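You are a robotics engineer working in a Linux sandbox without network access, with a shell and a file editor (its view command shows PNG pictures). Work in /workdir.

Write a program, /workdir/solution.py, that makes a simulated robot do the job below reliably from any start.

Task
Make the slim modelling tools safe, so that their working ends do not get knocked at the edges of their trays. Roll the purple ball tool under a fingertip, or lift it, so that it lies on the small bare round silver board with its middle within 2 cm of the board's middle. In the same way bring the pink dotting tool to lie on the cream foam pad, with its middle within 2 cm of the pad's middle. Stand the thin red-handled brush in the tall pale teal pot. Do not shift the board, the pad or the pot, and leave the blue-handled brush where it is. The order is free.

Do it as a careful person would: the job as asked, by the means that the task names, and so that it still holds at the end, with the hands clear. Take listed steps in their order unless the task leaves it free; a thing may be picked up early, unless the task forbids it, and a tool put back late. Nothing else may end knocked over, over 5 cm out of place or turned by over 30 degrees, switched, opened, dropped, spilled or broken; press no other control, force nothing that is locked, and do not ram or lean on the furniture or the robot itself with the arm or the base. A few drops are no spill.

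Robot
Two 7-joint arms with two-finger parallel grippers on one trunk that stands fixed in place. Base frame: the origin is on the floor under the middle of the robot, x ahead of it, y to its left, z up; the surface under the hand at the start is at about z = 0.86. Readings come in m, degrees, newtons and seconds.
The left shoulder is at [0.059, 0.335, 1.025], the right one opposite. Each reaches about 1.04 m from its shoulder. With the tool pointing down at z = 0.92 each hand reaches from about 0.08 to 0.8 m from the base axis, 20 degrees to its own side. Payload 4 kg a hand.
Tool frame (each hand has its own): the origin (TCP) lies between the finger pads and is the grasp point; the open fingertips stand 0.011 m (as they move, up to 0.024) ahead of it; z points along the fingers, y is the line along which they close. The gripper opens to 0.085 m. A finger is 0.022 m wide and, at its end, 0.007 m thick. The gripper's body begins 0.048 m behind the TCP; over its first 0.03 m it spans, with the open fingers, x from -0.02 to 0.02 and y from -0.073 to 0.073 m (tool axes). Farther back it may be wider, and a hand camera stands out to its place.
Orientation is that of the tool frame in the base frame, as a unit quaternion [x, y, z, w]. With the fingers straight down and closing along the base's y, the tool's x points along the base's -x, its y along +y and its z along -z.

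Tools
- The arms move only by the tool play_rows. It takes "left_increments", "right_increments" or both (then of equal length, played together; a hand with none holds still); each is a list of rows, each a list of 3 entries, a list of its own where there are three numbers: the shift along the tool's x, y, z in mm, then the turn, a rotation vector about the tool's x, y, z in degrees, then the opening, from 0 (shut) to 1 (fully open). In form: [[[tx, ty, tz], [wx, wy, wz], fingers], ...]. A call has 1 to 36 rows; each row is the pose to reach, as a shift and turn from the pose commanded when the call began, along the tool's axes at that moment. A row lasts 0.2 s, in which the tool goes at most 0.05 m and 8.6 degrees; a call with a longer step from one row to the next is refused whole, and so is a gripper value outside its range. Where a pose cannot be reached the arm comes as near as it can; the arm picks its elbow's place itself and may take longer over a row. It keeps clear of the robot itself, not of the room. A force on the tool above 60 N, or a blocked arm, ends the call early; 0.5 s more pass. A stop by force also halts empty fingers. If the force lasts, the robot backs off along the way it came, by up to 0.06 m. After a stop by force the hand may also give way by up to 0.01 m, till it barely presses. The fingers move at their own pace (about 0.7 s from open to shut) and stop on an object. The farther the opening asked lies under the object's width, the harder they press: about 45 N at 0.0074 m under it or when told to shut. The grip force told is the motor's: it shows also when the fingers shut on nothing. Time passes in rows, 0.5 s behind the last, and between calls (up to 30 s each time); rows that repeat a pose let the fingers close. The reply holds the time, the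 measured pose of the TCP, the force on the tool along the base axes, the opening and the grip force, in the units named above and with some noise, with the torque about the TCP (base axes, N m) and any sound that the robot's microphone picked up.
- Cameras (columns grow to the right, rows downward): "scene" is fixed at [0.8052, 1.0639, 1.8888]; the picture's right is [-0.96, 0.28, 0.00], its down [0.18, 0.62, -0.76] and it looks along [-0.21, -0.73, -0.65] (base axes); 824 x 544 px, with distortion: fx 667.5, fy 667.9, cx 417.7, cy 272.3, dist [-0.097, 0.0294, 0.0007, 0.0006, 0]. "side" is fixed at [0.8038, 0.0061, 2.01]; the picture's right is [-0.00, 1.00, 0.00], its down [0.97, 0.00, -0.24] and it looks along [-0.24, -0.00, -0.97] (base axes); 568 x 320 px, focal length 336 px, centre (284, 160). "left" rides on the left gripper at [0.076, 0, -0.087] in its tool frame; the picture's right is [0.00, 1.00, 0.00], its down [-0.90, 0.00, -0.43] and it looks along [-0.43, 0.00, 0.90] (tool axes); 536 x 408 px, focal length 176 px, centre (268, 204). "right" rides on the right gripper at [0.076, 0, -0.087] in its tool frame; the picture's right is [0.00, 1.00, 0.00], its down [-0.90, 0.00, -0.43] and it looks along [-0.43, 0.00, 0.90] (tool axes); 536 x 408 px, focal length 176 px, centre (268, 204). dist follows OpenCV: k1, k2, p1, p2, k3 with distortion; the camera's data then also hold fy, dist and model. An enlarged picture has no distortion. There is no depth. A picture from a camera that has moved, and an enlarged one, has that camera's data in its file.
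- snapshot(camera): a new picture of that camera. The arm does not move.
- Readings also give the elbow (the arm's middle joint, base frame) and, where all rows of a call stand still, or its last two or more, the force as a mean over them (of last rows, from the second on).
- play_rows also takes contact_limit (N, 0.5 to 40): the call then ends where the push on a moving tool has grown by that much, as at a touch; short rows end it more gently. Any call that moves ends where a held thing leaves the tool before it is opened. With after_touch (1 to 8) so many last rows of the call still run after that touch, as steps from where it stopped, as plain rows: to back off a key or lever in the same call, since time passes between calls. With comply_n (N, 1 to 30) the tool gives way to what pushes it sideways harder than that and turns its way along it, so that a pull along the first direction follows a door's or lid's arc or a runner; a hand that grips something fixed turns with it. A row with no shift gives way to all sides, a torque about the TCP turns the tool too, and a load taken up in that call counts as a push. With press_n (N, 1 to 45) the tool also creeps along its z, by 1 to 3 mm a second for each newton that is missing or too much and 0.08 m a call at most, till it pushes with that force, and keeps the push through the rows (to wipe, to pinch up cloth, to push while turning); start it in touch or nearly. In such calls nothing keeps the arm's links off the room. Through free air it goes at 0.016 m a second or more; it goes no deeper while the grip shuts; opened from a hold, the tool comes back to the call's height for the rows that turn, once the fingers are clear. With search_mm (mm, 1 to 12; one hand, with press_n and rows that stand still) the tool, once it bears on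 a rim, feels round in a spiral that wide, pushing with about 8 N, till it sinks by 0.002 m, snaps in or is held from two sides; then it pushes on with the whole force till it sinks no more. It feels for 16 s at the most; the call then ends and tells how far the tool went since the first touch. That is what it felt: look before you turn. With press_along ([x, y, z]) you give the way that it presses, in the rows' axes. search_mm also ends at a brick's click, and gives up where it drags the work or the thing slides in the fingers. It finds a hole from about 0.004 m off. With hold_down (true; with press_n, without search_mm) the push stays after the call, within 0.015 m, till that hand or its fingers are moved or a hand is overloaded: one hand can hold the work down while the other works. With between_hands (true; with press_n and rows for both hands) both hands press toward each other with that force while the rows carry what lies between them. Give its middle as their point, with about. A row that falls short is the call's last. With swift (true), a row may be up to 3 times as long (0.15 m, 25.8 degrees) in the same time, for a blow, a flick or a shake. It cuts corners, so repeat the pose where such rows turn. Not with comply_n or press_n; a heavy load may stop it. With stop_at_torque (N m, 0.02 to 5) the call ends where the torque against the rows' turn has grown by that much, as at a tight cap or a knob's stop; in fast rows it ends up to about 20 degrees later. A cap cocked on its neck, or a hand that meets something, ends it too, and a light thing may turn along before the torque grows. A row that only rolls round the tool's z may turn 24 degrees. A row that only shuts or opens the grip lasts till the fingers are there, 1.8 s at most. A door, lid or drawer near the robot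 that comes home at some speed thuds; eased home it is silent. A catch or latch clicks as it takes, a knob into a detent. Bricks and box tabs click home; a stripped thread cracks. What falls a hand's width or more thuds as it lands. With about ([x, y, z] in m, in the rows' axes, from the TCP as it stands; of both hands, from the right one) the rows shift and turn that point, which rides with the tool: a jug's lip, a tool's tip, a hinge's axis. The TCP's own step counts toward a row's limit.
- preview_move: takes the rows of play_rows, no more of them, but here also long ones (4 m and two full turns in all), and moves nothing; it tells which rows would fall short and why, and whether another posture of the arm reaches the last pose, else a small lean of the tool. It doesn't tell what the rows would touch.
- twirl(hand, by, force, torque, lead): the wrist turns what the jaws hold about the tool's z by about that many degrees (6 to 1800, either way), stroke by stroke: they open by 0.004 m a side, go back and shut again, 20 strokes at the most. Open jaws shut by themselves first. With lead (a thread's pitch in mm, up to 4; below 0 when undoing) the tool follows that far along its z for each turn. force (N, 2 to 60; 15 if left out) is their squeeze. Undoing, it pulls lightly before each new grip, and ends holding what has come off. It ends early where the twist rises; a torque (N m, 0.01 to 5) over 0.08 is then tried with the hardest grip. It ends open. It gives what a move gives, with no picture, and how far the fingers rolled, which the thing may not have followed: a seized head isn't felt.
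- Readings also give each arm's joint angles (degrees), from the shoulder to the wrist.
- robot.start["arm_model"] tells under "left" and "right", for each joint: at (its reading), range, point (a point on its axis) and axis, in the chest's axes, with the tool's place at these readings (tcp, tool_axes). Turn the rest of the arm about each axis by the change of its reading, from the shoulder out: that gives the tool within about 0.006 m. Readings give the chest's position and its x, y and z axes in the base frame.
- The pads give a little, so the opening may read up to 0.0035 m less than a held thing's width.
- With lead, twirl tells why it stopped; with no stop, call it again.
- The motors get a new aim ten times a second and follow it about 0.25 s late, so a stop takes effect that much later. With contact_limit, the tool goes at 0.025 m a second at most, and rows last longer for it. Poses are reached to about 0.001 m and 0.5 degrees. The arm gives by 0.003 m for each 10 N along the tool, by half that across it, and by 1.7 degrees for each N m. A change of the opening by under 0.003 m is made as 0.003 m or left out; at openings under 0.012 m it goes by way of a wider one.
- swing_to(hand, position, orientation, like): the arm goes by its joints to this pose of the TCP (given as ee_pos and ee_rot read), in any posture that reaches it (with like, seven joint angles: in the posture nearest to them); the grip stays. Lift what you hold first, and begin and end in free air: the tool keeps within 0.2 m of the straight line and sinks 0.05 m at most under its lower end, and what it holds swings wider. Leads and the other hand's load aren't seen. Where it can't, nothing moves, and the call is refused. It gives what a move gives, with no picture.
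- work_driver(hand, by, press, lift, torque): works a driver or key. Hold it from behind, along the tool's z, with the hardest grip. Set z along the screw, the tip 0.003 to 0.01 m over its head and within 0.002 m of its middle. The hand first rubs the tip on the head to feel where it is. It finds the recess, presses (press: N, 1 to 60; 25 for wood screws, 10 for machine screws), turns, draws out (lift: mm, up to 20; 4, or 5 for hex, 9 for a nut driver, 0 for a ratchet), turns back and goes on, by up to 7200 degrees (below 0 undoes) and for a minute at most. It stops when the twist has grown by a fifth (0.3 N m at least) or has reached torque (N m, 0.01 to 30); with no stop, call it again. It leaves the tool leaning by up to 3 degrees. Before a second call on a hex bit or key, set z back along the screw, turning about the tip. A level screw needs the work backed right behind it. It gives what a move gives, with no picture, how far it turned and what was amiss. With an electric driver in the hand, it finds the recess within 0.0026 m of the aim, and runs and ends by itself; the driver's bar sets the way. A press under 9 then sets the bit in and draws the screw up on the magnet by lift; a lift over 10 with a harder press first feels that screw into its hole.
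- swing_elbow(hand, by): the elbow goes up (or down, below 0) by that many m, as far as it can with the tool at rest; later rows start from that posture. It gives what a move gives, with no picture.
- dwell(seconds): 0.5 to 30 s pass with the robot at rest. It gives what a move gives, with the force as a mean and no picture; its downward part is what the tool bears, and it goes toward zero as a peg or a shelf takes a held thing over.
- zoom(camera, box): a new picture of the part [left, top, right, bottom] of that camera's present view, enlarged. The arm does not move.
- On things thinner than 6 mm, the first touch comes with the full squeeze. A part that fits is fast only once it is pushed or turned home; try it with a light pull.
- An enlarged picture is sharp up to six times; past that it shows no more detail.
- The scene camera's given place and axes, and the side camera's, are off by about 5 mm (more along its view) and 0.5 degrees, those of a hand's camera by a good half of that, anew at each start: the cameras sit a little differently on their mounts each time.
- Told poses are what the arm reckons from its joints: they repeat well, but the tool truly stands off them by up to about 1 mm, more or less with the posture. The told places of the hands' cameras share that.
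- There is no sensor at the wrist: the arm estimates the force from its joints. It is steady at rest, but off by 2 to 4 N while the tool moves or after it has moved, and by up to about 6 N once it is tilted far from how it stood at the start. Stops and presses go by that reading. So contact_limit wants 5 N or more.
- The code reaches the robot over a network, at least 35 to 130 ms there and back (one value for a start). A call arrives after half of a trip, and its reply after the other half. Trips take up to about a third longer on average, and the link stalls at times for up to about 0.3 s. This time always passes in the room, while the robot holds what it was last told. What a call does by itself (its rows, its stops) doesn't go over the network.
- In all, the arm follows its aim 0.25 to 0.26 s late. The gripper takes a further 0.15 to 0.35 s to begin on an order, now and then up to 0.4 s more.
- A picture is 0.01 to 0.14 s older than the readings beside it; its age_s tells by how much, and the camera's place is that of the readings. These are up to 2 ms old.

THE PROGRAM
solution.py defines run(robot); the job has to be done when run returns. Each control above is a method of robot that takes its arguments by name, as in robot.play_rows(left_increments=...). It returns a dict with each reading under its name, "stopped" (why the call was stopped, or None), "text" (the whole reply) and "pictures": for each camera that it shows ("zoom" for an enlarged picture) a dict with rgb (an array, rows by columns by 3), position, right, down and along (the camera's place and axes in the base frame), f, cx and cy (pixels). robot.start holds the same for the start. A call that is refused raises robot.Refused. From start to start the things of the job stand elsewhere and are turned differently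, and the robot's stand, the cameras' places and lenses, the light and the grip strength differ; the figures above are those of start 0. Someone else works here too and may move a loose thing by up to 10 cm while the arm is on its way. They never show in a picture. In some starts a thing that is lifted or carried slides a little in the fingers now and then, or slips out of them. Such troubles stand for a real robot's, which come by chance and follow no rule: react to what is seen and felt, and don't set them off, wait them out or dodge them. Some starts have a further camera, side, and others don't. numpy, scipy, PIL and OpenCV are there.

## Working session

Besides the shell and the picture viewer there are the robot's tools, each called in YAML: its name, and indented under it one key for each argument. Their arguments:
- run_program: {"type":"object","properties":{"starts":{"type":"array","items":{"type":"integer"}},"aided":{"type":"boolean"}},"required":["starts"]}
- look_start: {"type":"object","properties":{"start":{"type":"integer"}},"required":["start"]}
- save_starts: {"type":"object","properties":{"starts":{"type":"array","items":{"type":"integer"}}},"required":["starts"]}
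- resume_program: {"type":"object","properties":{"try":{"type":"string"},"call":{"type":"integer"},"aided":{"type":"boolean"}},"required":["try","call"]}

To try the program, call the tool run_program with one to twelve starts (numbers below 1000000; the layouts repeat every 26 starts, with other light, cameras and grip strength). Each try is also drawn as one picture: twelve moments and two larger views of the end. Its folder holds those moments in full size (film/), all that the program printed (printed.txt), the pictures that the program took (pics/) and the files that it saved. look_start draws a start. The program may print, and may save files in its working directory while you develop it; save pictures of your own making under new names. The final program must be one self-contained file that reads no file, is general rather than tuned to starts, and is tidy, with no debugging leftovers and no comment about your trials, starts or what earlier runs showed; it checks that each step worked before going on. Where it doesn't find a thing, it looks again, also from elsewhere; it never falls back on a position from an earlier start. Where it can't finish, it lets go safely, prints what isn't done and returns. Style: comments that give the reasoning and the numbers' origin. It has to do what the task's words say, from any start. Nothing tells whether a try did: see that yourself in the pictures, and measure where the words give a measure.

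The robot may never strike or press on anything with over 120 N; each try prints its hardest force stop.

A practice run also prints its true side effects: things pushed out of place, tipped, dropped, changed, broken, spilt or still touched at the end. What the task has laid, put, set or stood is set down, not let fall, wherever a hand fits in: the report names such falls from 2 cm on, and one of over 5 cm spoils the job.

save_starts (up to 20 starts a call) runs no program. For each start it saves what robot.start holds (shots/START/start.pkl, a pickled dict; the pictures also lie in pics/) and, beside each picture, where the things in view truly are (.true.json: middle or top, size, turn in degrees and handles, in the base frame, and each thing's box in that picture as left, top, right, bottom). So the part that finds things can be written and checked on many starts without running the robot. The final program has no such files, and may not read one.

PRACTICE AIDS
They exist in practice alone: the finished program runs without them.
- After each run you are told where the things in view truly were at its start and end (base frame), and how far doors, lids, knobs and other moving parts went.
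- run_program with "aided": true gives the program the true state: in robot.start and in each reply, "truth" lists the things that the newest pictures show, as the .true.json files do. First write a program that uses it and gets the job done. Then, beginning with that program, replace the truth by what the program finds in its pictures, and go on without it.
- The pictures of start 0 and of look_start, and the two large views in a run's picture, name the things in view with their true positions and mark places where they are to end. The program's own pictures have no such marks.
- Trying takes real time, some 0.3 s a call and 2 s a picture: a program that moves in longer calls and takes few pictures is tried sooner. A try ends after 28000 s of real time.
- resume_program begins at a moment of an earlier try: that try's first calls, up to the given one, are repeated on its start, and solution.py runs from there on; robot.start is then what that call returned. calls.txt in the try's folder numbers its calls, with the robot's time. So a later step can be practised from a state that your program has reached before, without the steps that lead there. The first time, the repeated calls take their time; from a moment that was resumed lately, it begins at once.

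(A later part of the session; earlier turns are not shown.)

View /tmp/z.png

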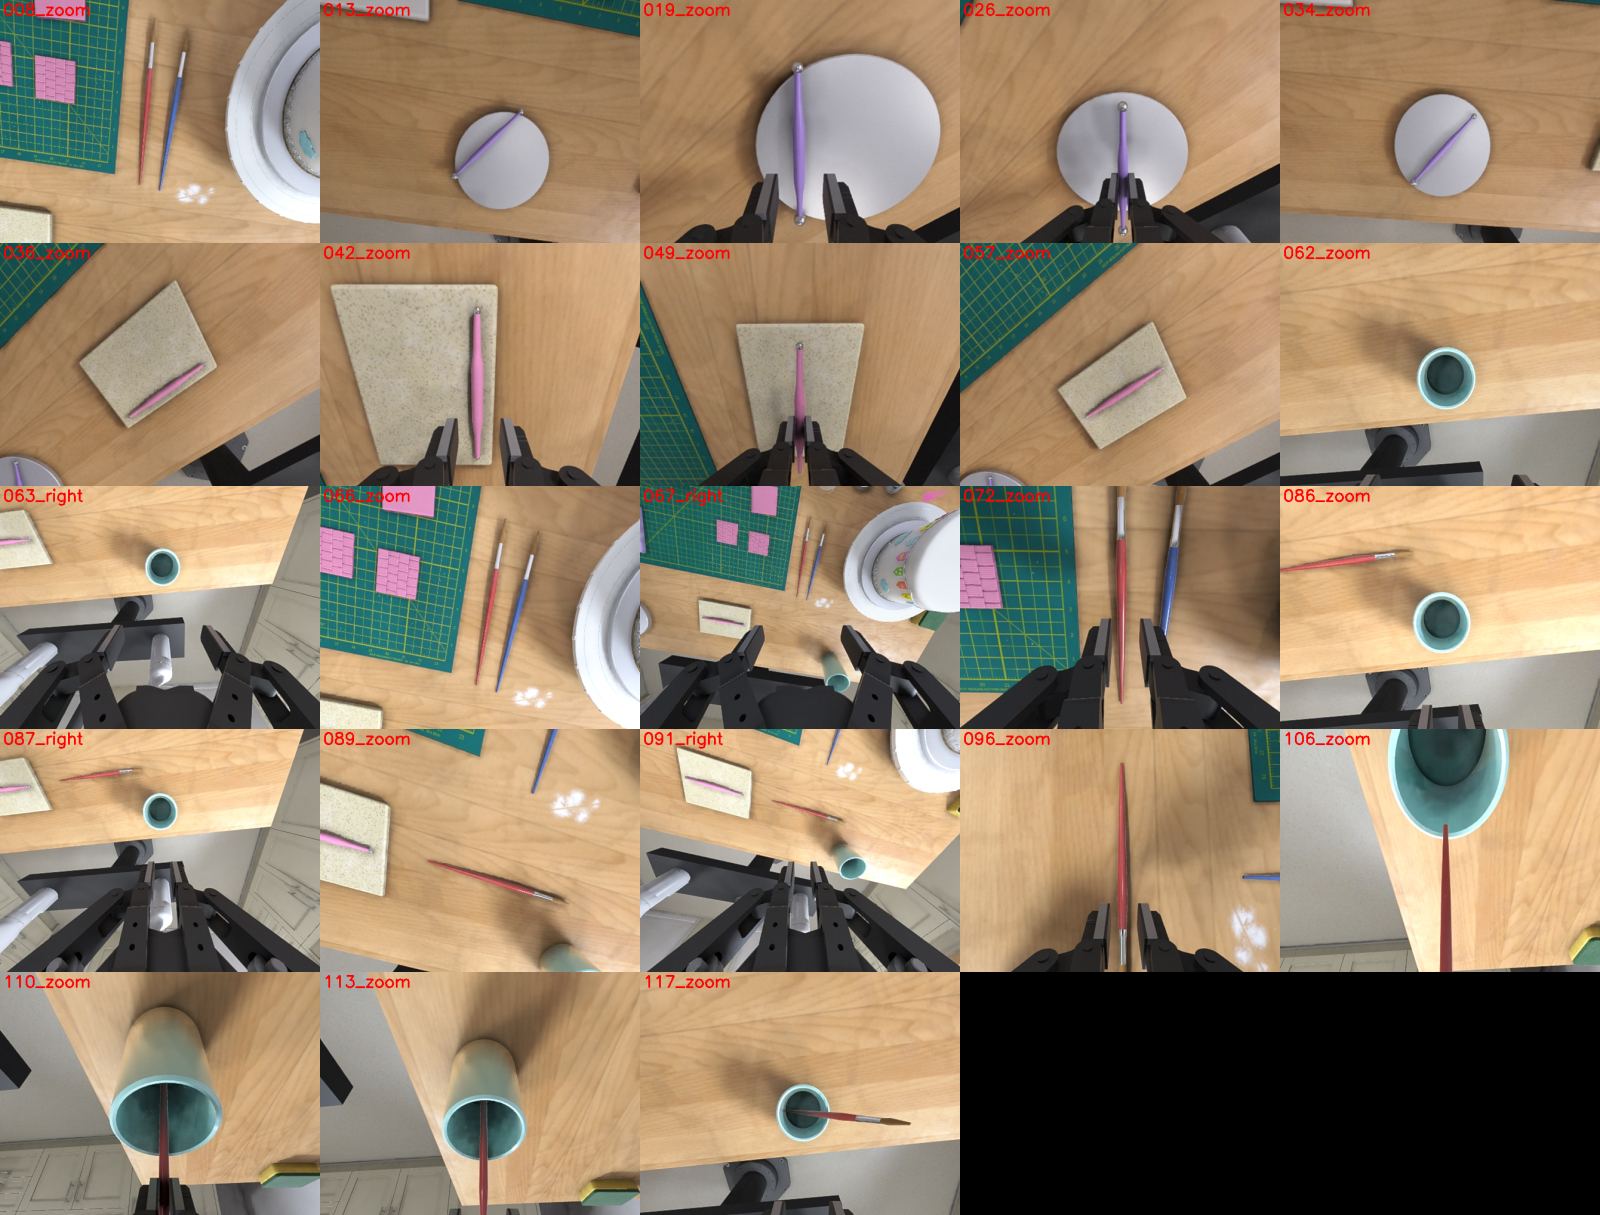

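```bash
cd /workdir && cat > lg.py <<'E'
import sys,glob,pickle,numpy as np
KEY = {"ball tool": "ball", "small cake board": "board", "dotting tool": "dot", "drying pad": "pad", "dusting brush": "brush", "glue brush": "blue", "brush pot": "pot"}
def load(n): return pickle.load(open(glob.glob(f'runs/{n}*')[0]+'/log.pkl','rb'))
def truth(r):
    out={}
    for t in r.get('truth') or []:
        if t['name'] in KEY and 'centre' in t and not (t['name']=='drying pad' and t['centre'][2]>0.867): out[KEY[t['name']]]=t
    return out
if __name__=='__main__':
    L=load(sys.argv[1]); a,b=(int(sys.argv[2]),int(sys.argv[3])) if len(sys.argv)>2 else (0,9999)
    last={}
    for n,name,kw,r in L:
        side=kw.get('hand') or kw.get('camera') or ('left' if 'left_increments' in kw else 'right')
        s=f'{n:3d} {name[:5]} {side[0]}'
        if name=='play_rows':
            s+=f" t{r['time_s']} p{np.round(r[side+'_ee_pos'],4)} w{r[side+'_width']} F{r[side+'_wrist_force']}"+(' feel' if 'contact_limit' in kw else '')
        if r.get('stopped'): s+=' STOP '+r['stopped']
        ch=''
        for k,t in truth(r).items():
            v=(tuple(t['centre']),t['yaw'],t['tilt'])
            if last.get(k)!=v: ch+=f' | {k} {v}'; last[k]=v
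        if a<=n<=b and (ch or len(sys.argv)>4 or 'feel' in s or 'STOP' in s): print(s+ch)
E
python3 lg.py 007; python3 - <<'E'
import sys; sys.path.insert(0,'/workdir')
import os; os.chdir('/workdir')
from lg import *
L=load('007'); print(L[13][3].keys()); print(L[13][3]['truth']); print(L[15][3].get('truth')); print(L[15][3]['text'][-600:])
E
```

```text
  1 play_ l t1.7 p[0.4033 0.22   1.1604] w0.0853 F[-0.5, 0.2, -1.8] | ball ((0.529, 0.396, 0.877), -40.0, 0) | board ((0.504, 0.365, 0.866), -40.0, 0) | dot ((0.505, 0.03, 0.877), -90.0, 0) | brush ((0.79, -0.195, 0.865), 1.0, 0) | pot ((0.456, -0.37, 0.908), -10.0, 0) | pad ((0.55, 0.03, 0.866), -90.0, 0)
  5 play_ r t22.5 p[ 0.6622 -0.2444  1.1099] w0.0853 F[-0.3, -2.5, 1.2] | blue ((0.785, -0.235, 0.865), -2.0, 0)
 16 play_ l t42.2 p[0.5285 0.3961 0.8959] w0.0284 F[0.3, 1.5, 1.5] feel
 17 play_ l t44.0 p[0.5288 0.3963 0.8967] w0.0093 F[0.0, 1.6, 0.3] | ball ((0.529, 0.396, 0.877), -40.0, 10)
 18 play_ l t45.2 p[0.5286 0.3961 0.927 ] w0.0093 F[-0.2, -0.7, 0.3] | ball ((0.529, 0.396, 0.907), -40.0, 10)
 19 play_ l t46.7 p[0.5017 0.3661 0.9263] w0.0093 F[0.8, -0.6, 0.2] | ball ((0.502, 0.366, 0.906), -40.0, 10)
 21 play_ l t49.6 p[0.502  0.3664 0.8971] w0.0093 F[0.3, 0.8, -1.9] feel | ball ((0.502, 0.367, 0.877), -40.0, 10)
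 22 play_ l t51.3 p[0.5018 0.3667 0.8967] w0.022 F[-0.2, 0.6, -2.1] | ball ((0.501, 0.366, 0.877), -40.0, 9) | board ((0.503, 0.364, 0.866), -40.0, 0)
 34 play_ l t74.2 p[0.5049 0.0335 0.8967] w0.0281 F[0.1, -0.3, 0.1] feel
 35 play_ l t76.1 p[0.505  0.0335 0.8967] w0.0096 F[0.3, -0.1, 0.0] | dot ((0.505, 0.03, 0.877), -90.0, 1)
 36 play_ l t77.3 p[0.505  0.0335 0.9271] w0.0096 F[0.6, -0.5, 0.7] | dot ((0.505, 0.03, 0.907), -90.0, 1)
 37 play_ l t78.8 p[0.5502 0.0332 0.9263] w0.0096 F[-0.8, -0.5, -0.6] | dot ((0.551, 0.03, 0.907), -90.0, 2)
 39 play_ l t81.8 p[0.55   0.0334 0.897 ] w0.0096 F[0.6, -0.5, -1.3] feel | dot ((0.55, 0.03, 0.877), -90.0, 1)
 40 play_ l t83.6 p[0.5499 0.0331 0.8968] w0.022 F[0.7, -0.6, -0.9] | dot ((0.55, 0.03, 0.877), -90.0, 9)
 58 play_ r t115.0 p[ 0.7863 -0.1955  0.8862] w0.0188 F[-0.1, 0.2, 2.7] feel
 59 play_ r t116.6 p[ 0.7863 -0.1956  0.8863] w0.0084 F[0.1, -0.1, 2.7] | brush ((0.79, -0.195, 0.865), 1.0, 1)
 60 play_ r t117.9 p[ 0.7859 -0.1957  0.916 ] w0.0084 F[1.1, -0.4, 1.1] | brush ((0.79, -0.195, 0.894), 1.0, 1)
 61 play_ r t122.1 p[ 0.5577 -0.2233  0.9163] w0.0084 F[-0.7, -0.2, 2.2] | brush ((0.558, -0.227, 0.894), -90.0, 1)
 62 play_ r t124.9 p[ 0.5569 -0.2218  0.8863] w0.0084 F[-0.8, -1.0, 4.5] feel | brush ((0.557, -0.225, 0.865), -90.0, 0)
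 63 play_ r t126.6 p[ 0.5566 -0.2217  0.8862] w0.0188 F[-1.1, -1.2, 4.3] | brush ((0.556, -0.225, 0.865), -90.0, 0)
 77 play_ r t150.9 p[ 0.5567 -0.2513  0.8865] w0.0188 F[-0.6, 1.3, 2.7] feel
 78 play_ r t152.8 p[ 0.5565 -0.2513  0.8866] w0.0093 F[0.7, 0.2, 2.2] | brush ((0.556, -0.225, 0.865), -90.0, 1)
 79 play_ r t154.0 p[ 0.5564 -0.2513  0.917 ] w0.0093 F[0.4, 1.8, 1.9] | brush ((0.556, -0.225, 0.895), -90.0, 1)
 80 play_ r t156.8 p[ 0.5578 -0.2514  1.1095] w0.0093 F[1.8, 0.2, 0.8] | brush ((0.558, -0.225, 1.088), -91.0, 1)
 81 play_ r t160.1 p[ 0.4499 -0.4249  1.1185] w0.0093 F[1.0, -1.1, 1.5] | brush ((0.449, -0.433, 1.085), -95.0, 64)
 84 play_ r t165.3 p[ 0.4507 -0.4242  1.0732] w0.0093 F[-1.1, -0.4, 3.3] feel | brush ((0.45, -0.432, 1.04), -95.0, 64)
 85 play_ r t171.2 p[ 0.4535 -0.3935  1.0051] w0.0093 F[-1.6, -1.3, -0.5] feel | brush ((0.452, -0.401, 0.972), -96.0, 64)
 87 play_ r t173.1 p[ 0.4534 -0.3935  1.0051] w0.0299 F[-1.5, -1.4, -0.5] | brush ((0.453, -0.402, 0.963), -95.0, 55)
dict_keys(['stopped', 'text', '1.99 times; it has an f, cx and cy of its own', 'truth', 'pictures'])
[{'name': 'ball tool', 'centre': [0.529, 0.396, 0.877], 'size': [0.146, 0.012, 0.012], 'yaw': -40.0, 'tilt': 0, 'foot_top_z': [0.871, 0.883]}, {'name': 'small cake board', 'centre': [0.504, 0.365, 0.866], 'size': [0.152, 0.152, 0.012], 'yaw': -40.0, 'tilt': 0, 'foot_top_z': [0.86, 0.872]}, {'name': 'dotting tool', 'centre': [0.505, 0.03, 0.877], 'size': [0.142, 0.01, 0.01], 'yaw': -90.0, 'tilt': 0, 'foot_top_z': [0.872, 0.882]}, {'name': 'cream drying pad', 'top': [0.55, 0.03, 0.872], 'size': [0.156, 0.108], 'yaw': -90.0}, {'name': 'dusting brush', 'centre': [0.79, -0.195, 0.865], 'size': [0.225, 0.009, 0.01], 'yaw': 1.0, 'tilt': 0, 'foot_top_z': [0.86, 0.87]}, {'name': 'brush pot',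 'top': [0.456, -0.37, 0.868], 'size': [0.044, 0.044], 'yaw': -10.0}, {'name': 'sugar blossom', 'centre': [0.746, 0.351, 0.877], 'size': [0.011, 0.01, 0.004], 'yaw': -44.0, 'tilt': 0, 'foot_top_z': [0.875, 0.879]}, {'name': 'sugar blossom', 'centre': [0.748, 0.318, 0.877], 'size': [0.011, 0.01, 0.004], 'yaw': -67.0, 'tilt': 0, 'foot_top_z': [0.875, 0.879]}, {'name': 'drying pad', 'centre': [0.785, 0.345, 0.869], 'size': [0.17, 0.12, 0.012], 'yaw': -94.0, 'tilt': 0, 'foot_top_z': [0.863, 0.875]}, {'name': 'gum paste sheet', 'centre': [0.74, 0.56, 0.872], 'corners': [[0.766, 0.535, 0.872], [0.751, 0.592, 0.871], [0.715, 0.585, 0.872], [0.73, 0.527, 0.871]], 'top_z': 0.873}, {'name': 'brush pot', 'centre': [0.456, -0.37, 0.908], 'size': [0.074, 0.072, 0.095], 'yaw': -10.0, 'tilt': 0, 'foot_top_z': [0.86, 0.955]}, {'name': 'sugar heart', 'centre': [0.812, 0.4, 0.876], 'size': [0.016, 0.014, 0.003], 'yaw': -102.0, 'tilt': 0, 'foot_top_z': [0.875, 0.878]}, {'name': 'sugar disc', 'centre': [0.81, 0.347, 0.876], 'size': [0.025, 0.025, 0.002], 'yaw': -90.0, 'tilt': 0, 'foot_top_z': [0.875, 0.877]}, {'name': 'sugar bird', 'centre': [0.807, 0.293, 0.877], 'size': [0.029, 0.026, 0.003], 'yaw': -82.0, 'tilt': 0, 'foot_top_z': [0.875, 0.878]}, {'name': 'rolling board', 'centre': [0.745, 0.615, 0.865], 'size': [0.25, 0.17, 0.01], 'yaw': -89.0, 'tilt': 0, 'foot_top_z': [0.86, 0.87]}, {'name': 'gum paste ball', 'centre': [0.75, 0.68, 0.884], 'corners': [[0.765, 0.672, 0.881], [0.758, 0.695, 0.881], [0.735, 0.688, 0.881], [0.742, 0.665, 0.881]], 'top_z': 0.897}]
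[{'name': 'ball tool', 'centre': [0.529, 0.396, 0.877], 'size': [0.146, 0.012, 0.012], 'yaw': -40.0, 'tilt': 0, 'foot_top_z': [0.871, 0.883]}, {'name': 'small cake board', 'centre': [0.504, 0.365, 0.866], 'size': [0.152, 0.152, 0.012], 'yaw': -40.0, 'tilt': 0, 'foot_top_z': [0.86, 0.872]}, {'name': 'dotting tool', 'centre': [0.505, 0.03, 0.877], 'size': [0.142, 0.01, 0.01], 'yaw': -90.0, 'tilt': 0, 'foot_top_z': [0.872, 0.882]}, {'name': 'cream drying pad', 'top': [0.55, 0.03, 0.872], 'size': [0.156, 0.108], 'yaw': -90.0}, {'name': 'dusting brush', 'centre': [0.79, -0.195, 0.865], 'size': [0.225, 0.009, 0.01], 'yaw': 1.0, 'tilt': 0, 'foot_top_z': [0.86, 0.87]}, {'name': 'brush pot', 'top': [0.456, -0.37, 0.868], 'size': [0.044, 0.044], 'yaw': -10.0}, {'name': 'sugar blossom', 'centre': [0.746, 0.351, 0.877], 'size': [0.011, 0.01, 0.004], 'yaw': -44.0, 'tilt': 0, 'foot_top_z': [0.875, 0.879]}, {'name': 'sugar blossom', 'centre': [0.748, 0.318, 0.877], 'size': [0.011, 0.01, 0.004], 'yaw': -67.0, 'tilt': 0, 'foot_top_z': [0.875, 0.879]}, {'name': 'drying pad', 'centre': [0.785, 0.345, 0.869], 'size': [0.17, 0.12, 0.012], 'yaw': -94.0, 'tilt': 0, 'foot_top_z': [0.863, 0.875]}, {'name': 'gum paste sheet', 'centre': [0.74, 0.56, 0.872], 'corners': [[0.766, 0.535, 0.872], [0.751, 0.592, 0.871], [0.715, 0.585, 0.872], [0.73, 0.527, 0.871]], 'top_z': 0.873}, {'name': 'brush pot', 'centre': [0.456, -0.37, 0.908], 'size': [0.074, 0.072, 0.095], 'yaw': -10.0, 'tilt': 0, 'foot_top_z': [0.86, 0.955]}, {'name': 'sugar heart', 'centre': [0.812, 0.4, 0.876], 'size': [0.016, 0.014, 0.003], 'yaw': -102.0, 'tilt': 0, 'foot_top_z': [0.875, 0.878]}, {'name': 'sugar disc', 'centre': [0.81, 0.347, 0.876], 'size': [0.025, 0.025, 0.002], 'yaw': -90.0, 'tilt': 0, 'foot_top_z': [0.875, 0.877]}, {'name':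 'sugar bird', 'centre': [0.807, 0.293, 0.877], 'size': [0.029, 0.026, 0.003], 'yaw': -82.0, 'tilt': 0, 'foot_top_z': [0.875, 0.878]}, {'name': 'rolling board', 'centre': [0.745, 0.615, 0.865], 'size': [0.25, 0.17, 0.01], 'yaw': -89.0, 'tilt': 0, 'foot_top_z': [0.86, 0.87]}, {'name': 'gum paste ball', 'centre': [0.75, 0.68, 0.884], 'corners': [[0.765, 0.672, 0.881], [0.758, 0.695, 0.881], [0.735, 0.688, 0.881], [0.742, 0.665, 0.881]], 'top_z': 0.897}]
ft_width: 0.0284
left_finger_force: 0.0
left_joint angles: [-17.5, 31.8, -14.0, 93.9, 8.7, 55.3, 39.9]
left_elbow: [0.268, 0.401, 1.3831]
right_ee_pos: [0.3599, -0.4192, 1.1602]
right_ee_rot: [1.0, 0.002, 0.0, 0.002]
right_wrist_force: [-1.5, -0.7, -1.1]
right_moment: [0.23, -0.2, 0.06]
right_width: 0.0853
right_finger_force: 0.0
right_joint angles: [-5.8, -0.5, 10.7, 86.0, 0.3, 94.3, 16.7]
right_elbow: [0.057, -0.3351, 1.446]
left joints allow a turn about the tool's z of: [180.0, -280.0]
chest position: [-0.0001, 0.0001, 1.0247]
chest axes: [[1.0, 0.0, 0.0], [0.0, 1.0, 0.0], [0.0, 0.0, 1.0]]
```

run_program:
  starts: [1,2,3,4,5,6,7,8,9,10,11,12]
  aided: true

```text
start 1: the program ran to its end; ended at 179 s after 93 calls; force stops 0; side effects: none; picture: runs/008_start1/film.png
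truly, at the start (base frame, m): ball tool middle [0.476, 0.209, 0.877], turned -64.0 degrees; small cake board middle [0.44, 0.191, 0.866], turned -64.0 degrees; dotting tool middle [0.403, -0.045, 0.877], turned -90.0 degrees; cream drying pad top [0.45, -0.07, 0.872], turned -90.0 degrees; dusting brush middle [0.696, -0.365, 0.865], turned -180.0 degrees; brush pot top [0.489, -0.441, 0.868], turned -39.0 degrees; drying pad middle [0.45, -0.07, 0.866], turned -90.0 degrees; sugar bird middle [0.707, 0.193, 0.877], turned -82.0 degrees; drying pad middle [0.685, 0.245, 0.869], turned -94.0 degrees; sugar roof panel middle [0.72, -0.07, 0.865], turned -90.0 degrees; sugar disc middle [0.71, 0.247, 0.876], turned -90.0 degrees; brush pot middle [0.489, -0.441, 0.908], turned -39.0 degrees; sugar birdhouse middle [0.83, 0.05, 0.908], turned -88.0 degrees; sugar heart middle [0.712, 0.3, 0.876], turned -102.0 degrees; cutting mat middle [0.817, 0.05, 0.861], turned -90.0 degrees; sugar roof panel middle [0.71, -0.16, 0.865], turned -90.0 degrees
truly, at the end (base frame, m): ball tool middle [0.443, 0.195, 0.877], turned -64.0 degrees; small cake board middle [0.44, 0.191, 0.866], turned -64.0 degrees; dotting tool middle [0.451, -0.069, 0.877], turned -90.0 degrees; cream drying pad top [0.45, -0.07, 0.872], turned -90.0 degrees; dusting brush middle [0.489, -0.409, 0.963], turned 95.0 degrees; brush pot top [0.489, -0.441, 0.868], turned -39.0 degrees; brush pot middle [0.489, -0.441, 0.908], turned -39.0 degrees; display cake middle [0.705, -0.535, 0.992], turned -92.0 degrees; gum paste sheet middle [0.64, 0.46, 0.872]; rolling board middle [0.645, 0.515, 0.865], turned -88.0 degrees; display board middle [0.705, -0.535, 0.937], turned -92.0 degrees; gum paste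 ball middle [0.65, 0.58, 0.884]; turntable plate middle [0.705, -0.535, 0.925], turned to -2.3 degrees (shut 0.0, open 360.0)
truly, parts that move: turntable plate turns from 0 (shut) to 360 (open) degrees: -0 at the start, -2.3 to -0 on the way, -2.3 at the end
  [56] t=112.0 STOP stopped in row 16 (right hand): the held thing left the tool; the commanded pose is now the measured one
brush: it slipped out of the fingers
calls 93 cpu 29.6

start 2: the program ran to its end; ended at 157 s after 79 calls; force stops 0; side effects: none; picture: runs/008_start2/film.png
truly, at the start (base frame, m): ball tool middle [0.6, 0.297, 0.877], turned -27.0 degrees; small cake board middle [0.582, 0.261, 0.866], turned -27.0 degrees; dotting tool middle [0.571, -0.049, 0.877], turned -90.0 degrees; cream drying pad top [0.6, -0.02, 0.872], turned -90.0 degrees; dusting brush middle [0.625, -0.349, 0.865], turned -95.0 degrees; brush pot middle [0.527, -0.309, 0.908], turned -27.0 degrees; drying pad middle [0.6, -0.02, 0.866], turned -90.0 degrees
truly, at the end (base frame, m): ball tool middle [0.579, 0.255, 0.877], turned -28.0 degrees; small cake board middle [0.583, 0.262, 0.866], turned -27.0 degrees; dotting tool middle [0.602, -0.02, 0.877], turned -90.0 degrees; cream drying pad top [0.6, -0.02, 0.872], turned -90.0 degrees; dusting brush middle [0.53, -0.341, 0.963], turned -84.0 degrees; brush pot top [0.527, -0.309, 0.868], turned -27.0 degrees; brush pot middle [0.527, -0.309, 0.908], turned -27.0 degrees
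truly, parts that move: turntable plate turns from 0 (shut) to 360 (open) degrees: -0 at the start, -0 to -0 on the way, -0 at the end
calls 79 cpu 21.1

start 3: the program ran to its end; ended at 171 s after 90 calls; force stops 0; side effects: none; picture: runs/008_start3/film.png
truly, at the start (base frame, m): ball tool middle [0.543, 0.152, 0.877], turned 180.0 degrees; small cake board middle [0.542, 0.192, 0.866], turned 180.0 degrees; dotting tool middle [0.502, -0.099, 0.877], turned -90.0 degrees; cream drying pad top [0.5, -0.07, 0.872], turned -90.0 degrees; dusting brush middle [0.74, -0.295, 0.865], turned 1.0 degrees; brush pot top [0.494, -0.439, 0.868], turned -20.0 degrees; drying pad middle [0.5, -0.07, 0.866], turned -90.0 degrees; brush pot middle [0.494, -0.439, 0.908], turned -20.0 degrees; sugar blossom middle [0.695, 0.185, 0.877], turned -90.0 degrees; sugar blossom middle [0.698, 0.218, 0.877], turned -67.0 degrees; sugar blossom middle [0.696, 0.251, 0.877], turned -44.0 degrees; sugar bird middle [0.757, 0.193, 0.877], turned -82.0 degrees; drying pad middle [0.735, 0.245, 0.869], turned -94.0 degrees; sugar roof panel middle [0.77, -0.07, 0.865], turned -90.0 degrees; sugar disc middle [0.76, 0.247, 0.876], turned -90.0 degrees
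truly, at the end (base frame, m): ball tool middle [0.547, 0.192, 0.877], turned -180.0 degrees; small cake board middle [0.542, 0.192, 0.866], turned 180.0 degrees; dotting tool middle [0.5, -0.068, 0.877], turned -90.0 degrees; cream drying pad top [0.5, -0.07, 0.872], turned -90.0 degrees; dusting brush middle [0.49, -0.408, 0.963], turned 97.0 degrees; brush pot top [0.494, -0.439, 0.868], turned -20.0 degrees; brush pot middle [0.494, -0.439, 0.908], turned -20.0 degrees; gum paste sheet middle [0.69, 0.46, 0.872]; display cake middle [0.755, -0.535, 0.992], turned -90.0 degrees
truly, parts that move: turntable plate turns from 0 (shut) to 360 (open) degrees: -0 at the start, -0 to -0 on the way, -0 at the end
calls 90 cpu 20.6

start 4: the program ran to its end; ended at 174 s after 91 calls; force stops 0; side effects: none; picture: runs/008_start4/film.png
truly, at the start (base frame, m): ball tool middle [0.512, 0.347, 0.877], turned -103.0 degrees; small cake board middle [0.473, 0.355, 0.866], turned -103.0 degrees; dotting tool middle [0.454, 0.053, 0.877], turned -90.0 degrees; cream drying pad top [0.45, 0.08, 0.872], turned -90.0 degrees; dusting brush middle [0.631, -0.245, 0.865], turned -1.0 degrees; brush pot top [0.316, -0.135, 0.868], turned 63.0 degrees; brush pot middle [0.316, -0.135, 0.908], turned 63.0 degrees; sugar blossom middle [0.645, 0.335, 0.877], turned -90.0 degrees; drying pad middle [0.45, 0.08, 0.866], turned -90.0 degrees; sugar blossom middle [0.648, 0.368, 0.877], turned -67.0 degrees; sugar blossom middle [0.646, 0.401, 0.877], turned -44.0 degrees; sugar bird middle [0.707, 0.343, 0.877], turned -82.0 degrees; drying pad middle [0.685, 0.395, 0.869], turned -94.0 degrees; sugar disc middle [0.71, 0.397, 0.876], turned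 -90.0 degrees; glue brush middle [0.685, -0.185, 0.865], turned -2.0 degrees; sugar roof panel middle [0.71, -0.01, 0.865], turned -90.0 degrees
truly, at the end (base frame, m): ball tool middle [0.475, 0.357, 0.877], turned -103.0 degrees; small cake board middle [0.473, 0.355, 0.866], turned -103.0 degrees; dotting tool middle [0.451, 0.075, 0.877], turned -90.0 degrees; cream drying pad top [0.45, 0.08, 0.872], turned -90.0 degrees; dusting brush middle [0.327, -0.165, 0.963], turned -72.0 degrees; brush pot top [0.316, -0.135, 0.868], turned 63.0 degrees; display cake middle [0.705, -0.385, 0.992], turned -90.0 degrees; brush pot middle [0.316, -0.135, 0.908], turned 63.0 degrees; sugar blossom middle [0.646, 0.401, 0.877], turned -44.0 degrees; sugar blossom middle [0.648, 0.368, 0.877], turned -67.0 degrees; sugar blossom middle [0.645, 0.335, 0.877], turned -90.0 degrees; display board middle [0.705, -0.385, 0.937], turned -90.0 degrees; sponge middle [0.61, -0.59, 0.876]; turntable plate middle [0.705, -0.385, 0.925], turned to -0.0 degrees (shut 0.0, open 360.0); drying pad middle [0.685, 0.395, 0.869], turned -94.0 degrees; gum paste sheet middle [0.64, 0.61, 0.872]
truly, parts that move: turntable plate turns from 0 (shut) to 360 (open) degrees: -0 at the start, -0 to -0 on the way, -0 at the end
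calls 91 cpu 19.1

start 5: the program ran to its end; ended at 135 s after 68 calls; force stops 0; side effects: none; picture: runs/008_start5/film.png
truly, at the start (base frame, m): ball tool middle [0.555, 0.235, 0.877], turned 10.0 degrees; small cake board middle [0.563, 0.196, 0.866], turned 10.0 degrees; dotting tool middle [0.506, -0.045, 0.877], turned -90.0 degrees; cream drying pad top [0.55, -0.02, 0.872], turned -90.0 degrees; dusting brush middle [0.763, -0.243, 0.865], turned -177.0 degrees; brush pot top [0.406, -0.282, 0.868], turned 23.0 degrees; brush pot middle [0.406, -0.282, 0.908], turned 23.0 degrees; drying pad middle [0.55, -0.02, 0.866], turned -90.0 degrees
truly, at the end (base frame, m): ball tool middle [0.561, 0.199, 0.877], turned 10.0 degrees; small cake board middle [0.563, 0.198, 0.866], turned 10.0 degrees; dotting tool middle [0.551, -0.02, 0.877], turned -90.0 degrees; cream drying pad top [0.55, -0.02, 0.872], turned -90.0 degrees; dusting brush middle [0.412, -0.313, 0.962], turned -80.0 degrees; brush pot top [0.406, -0.282, 0.868], turned 23.0 degrees; brush pot middle [0.406, -0.282, 0.908], turned 23.0 degrees
truly, parts that move: turntable plate turns from 0 (shut) to 360 (open) degrees: -0 at the start, -0 to -0 on the way, -0 at the end
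calls 68 cpu 19.5

start 6: the program ran to its end; ended at 171 s after 90 calls; force stops 0; side effects: none; picture: runs/008_start6/film.png
truly, at the start (base frame, m): ball tool middle [0.495, 0.197, 0.877], turned -162.0 degrees; small cake board middle [0.481, 0.235, 0.866], turned -162.0 degrees; dotting tool middle [0.428, 0.015, 0.877], turned -90.0 degrees; cream drying pad top [0.45, 0.03, 0.872], turned -90.0 degrees; dusting brush middle [0.69, -0.195, 0.865], turned 1.0 degrees; brush pot top [0.324, -0.309, 0.868], turned -128.0 degrees; drying pad middle [0.45, 0.03, 0.866], turned -90.0 degrees; brush pot middle [0.324, -0.309, 0.908], turned -128.0 degrees; sugar bird middle [0.707, 0.293, 0.877], turned -82.0 degrees; drying pad middle [0.685, 0.345, 0.869], turned -94.0 degrees; sugar disc middle [0.71, 0.347, 0.876], turned -90.0 degrees; sugar roof panel middle [0.72, 0.03, 0.865], turned -90.0 degrees; display cake middle [0.705, -0.435, 0.992], turned -90.0 degrees; glue brush middle [0.685, -0.235, 0.865], turned -2.0 degrees; sugar heart middle [0.712, 0.4, 0.876], turned -102.0 degrees; display board middle [0.705, -0.435, 0.937], turned -90.0 degrees
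truly, at the end (base frame, m): ball tool middle [0.486, 0.236, 0.877], turned -161.0 degrees; small cake board middle [0.481, 0.235, 0.866], turned -162.0 degrees; dotting tool middle [0.455, 0.029, 0.877], turned -90.0 degrees; cream drying pad top [0.45, 0.03, 0.872], turned -90.0 degrees; dusting brush middle [0.324, -0.341, 0.963], turned -84.0 degrees; brush pot top [0.324, -0.309, 0.868], turned -128.0 degrees; brush pot middle [0.324, -0.309, 0.908], turned -128.0 degrees; display cake middle [0.705, -0.435, 0.992], turned -90.0 degrees; display board middle [0.705, -0.435, 0.937], turned -90.0 degrees; turntable plate middle [0.705, -0.435, 0.925], turned to -0.0 degrees (shut 0.0, open 360.0); gum paste sheet middle [0.64, 0.56, 0.872]; drying pad middle [0.685, 0.345, 0.869], turned -94.0 degrees; sponge middle [0.61, -0.64, 0.876]; cake turntable middle [0.705, -0.435, 0.888], turned -90.0 degrees
truly, parts that move: turntable plate turns from 0 (shut) to 360 (open) degrees: -0 at the start, -0 to -0 on the way, -0 at the end
calls 90 cpu 18.8

start 7: the program crashed; ended at 114 s after 57 calls; force stops 0; side effects: none; picture: runs/008_start7/film.png
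truly, at the start (base frame, m): ball tool middle [0.448, 0.2, 0.877], turned 39.0 degrees; small cake board middle [0.474, 0.17, 0.866], turned 39.0 degrees; dotting tool middle [0.425, -0.035, 0.877], turned -90.0 degrees; cream drying pad top [0.45, -0.07, 0.872], turned -90.0 degrees; dusting brush middle [0.552, -0.469, 0.865], turned -84.0 degrees; brush pot top [0.408, -0.299, 0.868], turned -20.0 degrees; brush pot middle [0.408, -0.299, 0.908], turned -20.0 degrees; drying pad middle [0.45, -0.07, 0.866], turned -90.0 degrees; display cake middle [0.705, -0.535, 0.992], turned -90.0 degrees; glue brush middle [0.685, -0.335, 0.865], turned -2.0 degrees; sugar bird middle [0.707, 0.193, 0.877], turned -82.0 degrees; display board middle [0.705, -0.535, 0.937], turned -90.0 degrees; drying pad middle [0.685, 0.245, 0.869], turned -94.0 degrees; turntable plate middle [0.705, -0.535, 0.925], turned to -0.0 degrees (shut 0.0, open 360.0); sugar disc middle [0.71, 0.247, 0.876], turned -90.0 degrees; cake turntable middle [0.705, -0.535, 0.888], turned -90.0 degrees
truly, at the end (base frame, m): ball tool middle [0.469, 0.17, 0.877], turned 39.0 degrees; small cake board middle [0.474, 0.17, 0.866], turned 39.0 degrees; dotting tool middle [0.449, -0.068, 0.877], turned -90.0 degrees; cream drying pad top [0.45, -0.07, 0.872], turned -90.0 degrees; dusting brush middle [0.552, -0.469, 0.865], turned -84.0 degrees; brush pot top [0.408, -0.299, 0.868], turned -20.0 degrees; display cake middle [0.705, -0.535, 0.992], turned -90.0 degrees; brush pot middle [0.408, -0.299, 0.908], turned -20.0 degrees; display board middle [0.705, -0.535, 0.937], turned -90.0 degrees; turntable plate middle [0.705, -0.535, 0.925], turned to -0.0 degrees (shut 0.0, open 360.0);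 glue brush middle [0.685, -0.335, 0.865], turned -2.0 degrees; cake turntable middle [0.705, -0.535, 0.888], turned -90.0 degrees; sponge middle [0.61, -0.74, 0.876]; sugar roof panel middle [0.71, -0.16, 0.865], turned -90.0 degrees; rolling board middle [0.645, 0.515, 0.865], turned -89.0 degrees; gum paste ball middle [0.65, 0.58, 0.884]
truly, parts that move: turntable plate turns from 0 (shut) to 360 (open) degrees: -0 at the start, -0 to -0 on the way, -0 at the end; plunger button slides from 0 (shut) to 5 (open) mm: -0 at the start, -0 to -0 on the way, -0 at the end
calls 57 cpu 18.9
Traceback (most recent call last):
  File "solution.py", line 986, in run
    _run(p)
    ~~~~^^^
  File "solution.py", line 962, in run
    job.attempt("brush", job.stand_brush)
    ~~~~~~~~~~~^^^^^^^^^^^^^^^^^^^^^^^^^^
  File "solution.py", line 946, in attempt
    if step():
       ~~~~^^
  File "solution.py", line 888, in stand_brush
    self.fetch_brush(brush, grasp, Floor(bench_view, pot.middle, 0.35, 0.003, but=brush))
    ~~~~~~~~~~~~~~~~^^^^^^^^^^^^^^^^^^^^^^^^^^^^^^^^^^^^^^^^^^^^^^^^^^^^^^^^^^^^^^^^^^^^^
  File "solution.py", line 902, in fetch_brush
    free, route, place = best
    ^^^^^^^^^^^^^^^^^^
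TypeError: cannot unpack non-iterable NoneType object

start 8: the program ran to its end; ended at 205 s after 109 calls; force stops 0; side effects: none; picture: runs/008_start8/film.png
truly, at the start (base frame, m): ball tool middle [0.553, 0.174, 0.877], turned 23.0 degrees; small cake board middle [0.569, 0.138, 0.866], turned 23.0 degrees; dotting tool middle [0.523, -0.046, 0.877], turned -90.0 degrees; cream drying pad top [0.55, -0.07, 0.872], turned -90.0 degrees; dusting brush middle [0.79, -0.295, 0.865], turned 1.0 degrees; brush pot top [0.532, -0.396, 0.868], turned -168.0 degrees; drying pad middle [0.55, -0.07, 0.866], turned -90.0 degrees; brush pot middle [0.532, -0.396, 0.908], turned -168.0 degrees; sugar blossom middle [0.745, 0.185, 0.877], turned -90.0 degrees; sugar blossom middle [0.748, 0.218, 0.877], turned -67.0 degrees; sugar blossom middle [0.746, 0.251, 0.877], turned -44.0 degrees; sugar bird middle [0.807, 0.193, 0.877], turned -82.0 degrees; drying pad middle [0.785, 0.245, 0.869], turned -94.0 degrees; sugar disc middle [0.81, 0.247, 0.876], turned -90.0 degrees
truly, at the end (base frame, m): ball tool middle [0.568, 0.138, 0.877], turned 22.0 degrees; small cake board middle [0.569, 0.138, 0.866], turned 23.0 degrees; dotting tool middle [0.547, -0.07, 0.877], turned -90.0 degrees; cream drying pad top [0.55, -0.07, 0.872], turned -90.0 degrees; dusting brush middle [0.515, -0.424, 0.962], turned -116.0 degrees; brush pot top [0.532, -0.396, 0.868], turned -168.0 degrees; brush pot middle [0.532, -0.396, 0.908], turned -168.0 degrees
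truly, parts that move: turntable plate turns from 0 (shut) to 360 (open) degrees: -0 at the start, -0 to -0 on the way, -0 at the end
  [56] t=110.3 STOP stopped in row 7 (right hand): the held thing left the tool; the commanded pose is now the measured one
brush: it slipped out of the fingers
calls 109 cpu 24.2

start 9: the program ran to its end; ended at 183 s after 93 calls; force stops 0; side effects: none; picture: runs/008_start9/film.png
truly, at the start (base frame, m): ball tool middle [0.53, 0.28, 0.877], turned -39.0 degrees; small cake board middle [0.506, 0.248, 0.866], turned -39.0 degrees; dotting tool middle [0.454, -0.005, 0.877], turned -90.0 degrees; cream drying pad top [0.5, 0.03, 0.872], turned -90.0 degrees; dusting brush middle [0.74, -0.195, 0.865], turned 1.0 degrees; brush pot top [0.368, -0.248, 0.868], turned -97.0 degrees; drying pad middle [0.5, 0.03, 0.866], turned -90.0 degrees; brush pot middle [0.368, -0.248, 0.908], turned -97.0 degrees; sugar bird middle [0.757, 0.293, 0.877], turned -82.0 degrees; drying pad middle [0.735, 0.345, 0.869], turned -94.0 degrees; sugar disc middle [0.76, 0.347, 0.876], turned -90.0 degrees
truly, at the end (base frame, m): ball tool middle [0.505, 0.243, 0.877], turned -39.0 degrees; small cake board middle [0.504, 0.245, 0.866], turned -39.0 degrees; dotting tool middle [0.5, 0.027, 0.877], turned -90.0 degrees; cream drying pad top [0.5, 0.03, 0.872], turned -90.0 degrees; dusting brush middle [0.379, -0.278, 0.962], turned -71.0 degrees; brush pot top [0.368, -0.248, 0.868], turned -97.0 degrees; brush pot middle [0.368, -0.248, 0.908], turned -97.0 degrees; display cake middle [0.755, -0.435, 0.992], turned -90.0 degrees
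truly, parts that move: turntable plate turns from 0 (shut) to 360 (open) degrees: -0 at the start, -0 to -0 on the way, -0 at the end
calls 93 cpu 21.6

start 10: the program ran to its end; ended at 188 s after 91 calls; force stops 0; side effects: none; picture: runs/008_start10/film.png
truly, at the start (base frame, m): ball tool middle [0.485, 0.16, 0.877], turned -64.0 degrees; small cake board middle [0.45, 0.142, 0.866], turned -64.0 degrees; dotting tool middle [0.451, -0.1, 0.877], turned -90.0 degrees; cream drying pad top [0.5, -0.12, 0.872], turned -90.0 degrees; dusting brush middle [0.74, -0.345, 0.865], turned 1.0 degrees; brush pot top [0.524, -0.404, 0.868], turned -155.0 degrees; drying pad middle [0.5, -0.12, 0.866], turned -90.0 degrees; sugar blossom middle [0.695, 0.135, 0.877], turned -90.0 degrees; sugar blossom middle [0.698, 0.168, 0.877], turned -67.0 degrees; brush pot middle [0.524, -0.404, 0.908], turned -155.0 degrees; sugar blossom middle [0.696, 0.201, 0.877], turned -44.0 degrees; sugar bird middle [0.757, 0.143, 0.877], turned -82.0 degrees; drying pad middle [0.735, 0.195, 0.869], turned -94.0 degrees; sugar disc middle [0.76, 0.197, 0.876], turned -90.0 degrees; sugar roof panel middle [0.77, -0.12, 0.865], turned -90.0 degrees
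truly, at the end (base frame, m): ball tool middle [0.451, 0.144, 0.877], turned -64.0 degrees; small cake board middle [0.45, 0.142, 0.866], turned -64.0 degrees; dotting tool middle [0.502, -0.12, 0.877], turned -90.0 degrees; cream drying pad top [0.5, -0.12, 0.872], turned -90.0 degrees; dusting brush middle [0.516, -0.435, 0.962], turned -100.0 degrees; brush pot top [0.524, -0.404, 0.868], turned -155.0 degrees; brush pot middle [0.524, -0.404, 0.908], turned -155.0 degrees; drying pad middle [0.5, -0.12, 0.866], turned -90.0 degrees; gum paste sheet middle [0.69, 0.41, 0.872]; rolling board middle [0.695, 0.465, 0.865], turned -88.0 degrees
truly, parts that move: turntable plate turns from 0 (shut) to 360 (open) degrees: -0 at the start, -0 to -0 on the way, -0 at the end
calls 91 cpu 21.7

start 11: the program ran to its end; ended at 203 s after 114 calls; force stops 0; side effects: none; picture: runs/008_start11/film.png
truly, at the start (base frame, m): ball tool middle [0.506, 0.392, 0.877], turned -4.0 degrees; small cake board middle [0.504, 0.352, 0.866], turned -4.0 degrees; dotting tool middle [0.478, 0.013, 0.877], turned -90.0 degrees; cream drying pad top [0.5, -0.02, 0.872], turned -90.0 degrees; dusting brush middle [0.689, -0.34, 0.865], turned 2.0 degrees; brush pot top [0.559, -0.42, 0.868], turned -154.0 degrees; drying pad middle [0.5, -0.02, 0.866], turned -90.0 degrees; brush pot middle [0.559, -0.42, 0.908], turned -154.0 degrees; drying pad middle [0.735, 0.295, 0.869], turned -94.0 degrees; sugar bird middle [0.757, 0.243, 0.877], turned -82.0 degrees; sugar disc middle [0.76, 0.297, 0.876], turned -90.0 degrees; glue brush middle [0.735, -0.285, 0.865], turned -2.0 degrees; sugar heart middle [0.762, 0.35, 0.876], turned -102.0 degrees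; sugar roof panel middle [0.76, -0.11, 0.865], turned -90.0 degrees
truly, at the end (base frame, m): ball tool middle [0.504, 0.354, 0.877], turned -4.0 degrees; small cake board middle [0.504, 0.355, 0.866], turned -4.0 degrees; dotting tool middle [0.501, -0.023, 0.877], turned -90.0 degrees; cream drying pad top [0.5, -0.02, 0.872], turned -90.0 degrees; dusting brush middle [0.552, -0.452, 0.962], turned -99.0 degrees; brush pot top [0.559, -0.42, 0.868], turned -154.0 degrees; brush pot middle [0.559, -0.42, 0.908], turned -154.0 degrees; display cake middle [0.755, -0.485, 0.992], turned -90.0 degrees; gum paste sheet middle [0.69, 0.51, 0.872]
truly, parts that move: turntable plate turns from 0 (shut) to 360 (open) degrees: -0 at the start, -0 to -0 on the way, -0 at the end
  [60] t=110.7 STOP stopped in row 3 (right hand): the held thing left the tool; the commanded pose is now the measured one
brush: it slipped out of the fingers
calls 114 cpu 24.9

start 12: the program crashed; ended at 184 s after 91 calls; force stops 0; side effects: none; picture: runs/008_start12/film.png
truly, at the start (base frame, m): ball tool middle [0.443, 0.344, 0.877], turned -78.0 degrees; small cake board middle [0.404, 0.334, 0.866], turned -78.0 degrees; dotting tool middle [0.405, -0.02, 0.877], turned -90.0 degrees; cream drying pad top [0.45, -0.02, 0.872], turned -90.0 degrees; dusting brush middle [0.69, -0.245, 0.865], turned 1.0 degrees; brush pot middle [0.409, -0.37, 0.908], turned 161.0 degrees; drying pad middle [0.45, -0.02, 0.866], turned -90.0 degrees; drying pad middle [0.685, 0.295, 0.869], turned -94.0 degrees; sugar bird middle [0.707, 0.243, 0.877], turned -82.0 degrees; glue brush middle [0.685, -0.285, 0.865], turned -2.0 degrees; sugar disc middle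 [0.71, 0.297, 0.876], turned -90.0 degrees; sugar roof panel middle [0.71, -0.11, 0.865], turned -90.0 degrees; sugar heart middle [0.712, 0.35, 0.876], turned -102.0 degrees; display cake middle [0.705, -0.485, 0.992], turned -90.0 degrees; sugar roof panel middle [0.72, -0.02, 0.865], turned -90.0 degrees
truly, at the end (base frame, m): ball tool middle [0.41, 0.34, 0.877], turned -77.0 degrees; small cake board middle [0.41, 0.335, 0.866], turned -78.0 degrees; dotting tool middle [0.454, -0.017, 0.877], turned -90.0 degrees; cream drying pad top [0.456, -0.02, 0.872], turned -90.0 degrees; dusting brush middle [0.398, -0.34, 0.962], turned 108.0 degrees; brush pot middle [0.409, -0.37, 0.908], turned 161.0 degrees; display cake middle [0.705, -0.485, 0.992], turned -90.0 degrees; display board middle [0.705, -0.485, 0.937], turned -90.0 degrees; turntable plate middle [0.705, -0.485, 0.925], turned to -0.0 degrees (shut 0.0, open 360.0); cake turntable middle [0.705, -0.485, 0.888], turned -90.0 degrees; glue brush middle [0.685, -0.285, 0.865], turned -2.0 degrees; gum paste sheet middle [0.64, 0.51, 0.872]; sponge middle [0.61, -0.69, 0.876]; rolling board middle [0.645, 0.565, 0.865], turned -89.0 degrees
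truly, parts that move: turntable plate turns from 0 (shut) to 360 (open) degrees: -0 at the start, -0 to -0 on the way, -0 at the end
brush: the arm could not reach a pose
calls 91 cpu 26.0
Traceback (most recent call last):
  File "solution.py", line 946, in attempt
    if step():
       ~~~~^^
  File "solution.py", line 876, in stand_brush
    pot, picture = self.locate(POT)
                   ~~~~~~~~~~~^^^^^
  File "solution.py", line 779, in locate
    for guess in self.guesses(thing, near):
                 ~~~~~~~~~~~~^^^^^^^^^^^^^
  File "solution.py", line 771, in guesses
    for picture in self.wide_views():
                   ~~~~~~~~~~~~~~~^^
  File "solution.py", line 764, in wide_views
    yield self.go_over(np.array([x, y, BENCH_Z])).snapshot()
          ~~~~~~~~~~~~^^^^^^^^^^^^^^^^^^^^^^^^^^^
  File "solution.py", line 753, in go_over
    hand.rise(self.height)
    ~~~~~~~~~^^^^^^^^^^^^^
  File "solution.py", line 492, in rise
    self.move(self.drawn_in(self.pose.backed_to(z)))
    ~~~~~~~~~^^^^^^^^^^^^^^^^^^^^^^^^^^^^^^^^^^^^^^^
  File "solution.py", line 477, in move
    raise Trouble("the arm could not reach a pose")
<run_path>.Trouble: the arm could not reach a pose

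During handling of the above exception, another exception occurred:

Traceback (most recent call last):
  File "solution.py", line 986, in run
    _run(p)
    ~~~~^^^
  File "solution.py", line 962, in run
    job.attempt("brush", job.stand_brush)
    ~~~~~~~~~~~^^^^^^^^^^^^^^^^^^^^^^^^^^
  File "solution.py", line 952, in attempt
    self.hand.move(self.hand.pose.backed(HOVER))
    ~~~~~~~~~~~~~~^^^^^^^^^^^^^^^^^^^^^^^^^^^^^^
  File "solution.py", line 477, in move
    raise Trouble("the arm could not reach a pose")
<run_path>.Trouble: the arm could not reach a pose
```

```bash
cd /workdir && for s in 12 9; do echo == $s; python3 lg.py 008_start$s/ 2 48 | cut -c1-230; done; python3 lg.py 008_start12/ 80 95 all | cut -c1-200; for s in 1 8 11; do echo == $s; python3 lg.py 008_start$s/ 48 66 | cut -c1-200; done
```

```text
== 12
== 9
== 1
== 8
== 11Traceback (most recent call last):
  File "/workdir/lg.py", line 10, in <module>
    L=load(sys.argv[1]); a,b=(int(sys.argv[2]),int(sys.argv[3])) if len(sys.argv)>2 else (0,9999)
  File "/workdir/lg.py", line 3, in load
    def load(n): return pickle.load(open(glob.glob(f'runs/{n}*')[0]+'/log.pkl','rb'))
                                    ~~~~^^^^^^^^^^^^^^^^^^^^^^^^^^^^^^^^^^^^^^^^^^^^
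FileNotFoundError: [Errno 2] No such file or directory: 'runs/008_start12/film/log.pkl'
Traceback (most recent call last):
  File "/workdir/lg.py", line 10, in <module>
    L=load(sys.argv[1]); a,b=(int(sys.argv[2]),int(sys.argv[3])) if len(sys.argv)>2 else (0,9999)
  File "/workdir/lg.py", line 3, in load
    def load(n): return pickle.load(open(glob.glob(f'runs/{n}*')[0]+'/log.pkl','rb'))
                                    ~~~~^^^^^^^^^^^^^^^^^^^^^^^^^^^^^^^^^^^^^^^^^^^^
FileNotFoundError: [Errno 2] No such file or directory: 'runs/008_start9/film/log.pkl'
Traceback (most recent call last):
  File "/workdir/lg.py", line 10, in <module>
    L=load(sys.argv[1]); a,b=(int(sys.argv[2]),int(sys.argv[3])) if len(sys.argv)>2 else (0,9999)
  File "/workdir/lg.py", line 3, in load
    def load(n): return pickle.load(open(glob.glob(f'runs/{n}*')[0]+'/log.pkl','rb'))
                                    ~~~~^^^^^^^^^^^^^^^^^^^^^^^^^^^^^^^^^^^^^^^^^^^^
FileNotFoundError: [Errno 2] No such file or directory: 'runs/008_start12/film/log.pkl'
Traceback (most recent call last):
  File "/workdir/lg.py", line 10, in <module>
    L=load(sys.argv[1]); a,b=(int(sys.argv[2]),int(sys.argv[3])) if len(sys.argv)>2 else (0,9999)
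  File "/workdir/lg.py", line 3, in load
    def load(n): return pickle.load(open(glob.glob(f'runs/{n}*')[0]+'/log.pkl','rb'))
                                    ~~~~^^^^^^^^^^^^^^^^^^^^^^^^^^^^^^^^^^^^^^^^^^^^
FileNotFoundError: [Errno 2] No such file or directory: 'runs/008_start1/film/log.pkl'
Traceback (most recent call last):
  File "/workdir/lg.py", line 10, in <module>
    L=load(sys.argv[1]); a,b=(int(sys.argv[2]),int(sys.argv[3])) if len(sys.argv)>2 else (0,9999)
  File "/workdir/lg.py", line 3, in load
    def load(n): return pickle.load(open(glob.glob(f'runs/{n}*')[0]+'/log.pkl','rb'))
                                    ~~~~^^^^^^^^^^^^^^^^^^^^^^^^^^^^^^^^^^^^^^^^^^^^
FileNotFoundError: [Errno 2] No such file or directory: 'runs/008_start8/film/log.pkl'
Traceback (most recent call last):
  File "/workdir/lg.py", line 10, in <module>
    L=load(sys.argv[1]); a,b=(int(sys.argv[2]),int(sys.argv[3])) if len(sys.argv)>2 else (0,9999)
  File "/workdir/lg.py", line 3, in load
    def load(n): return pickle.load(open(glob.glob(f'runs/{n}*')[0]+'/log.pkl','rb'))
                                    ~~~~^^^^^^^^^^^^^^^^^^^^^^^^^^^^^^^^^^^^^^^^^^^^
FileNotFoundError: [Errno 2] No such file or directory: 'runs/008_start11/film/log.pkl'
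```

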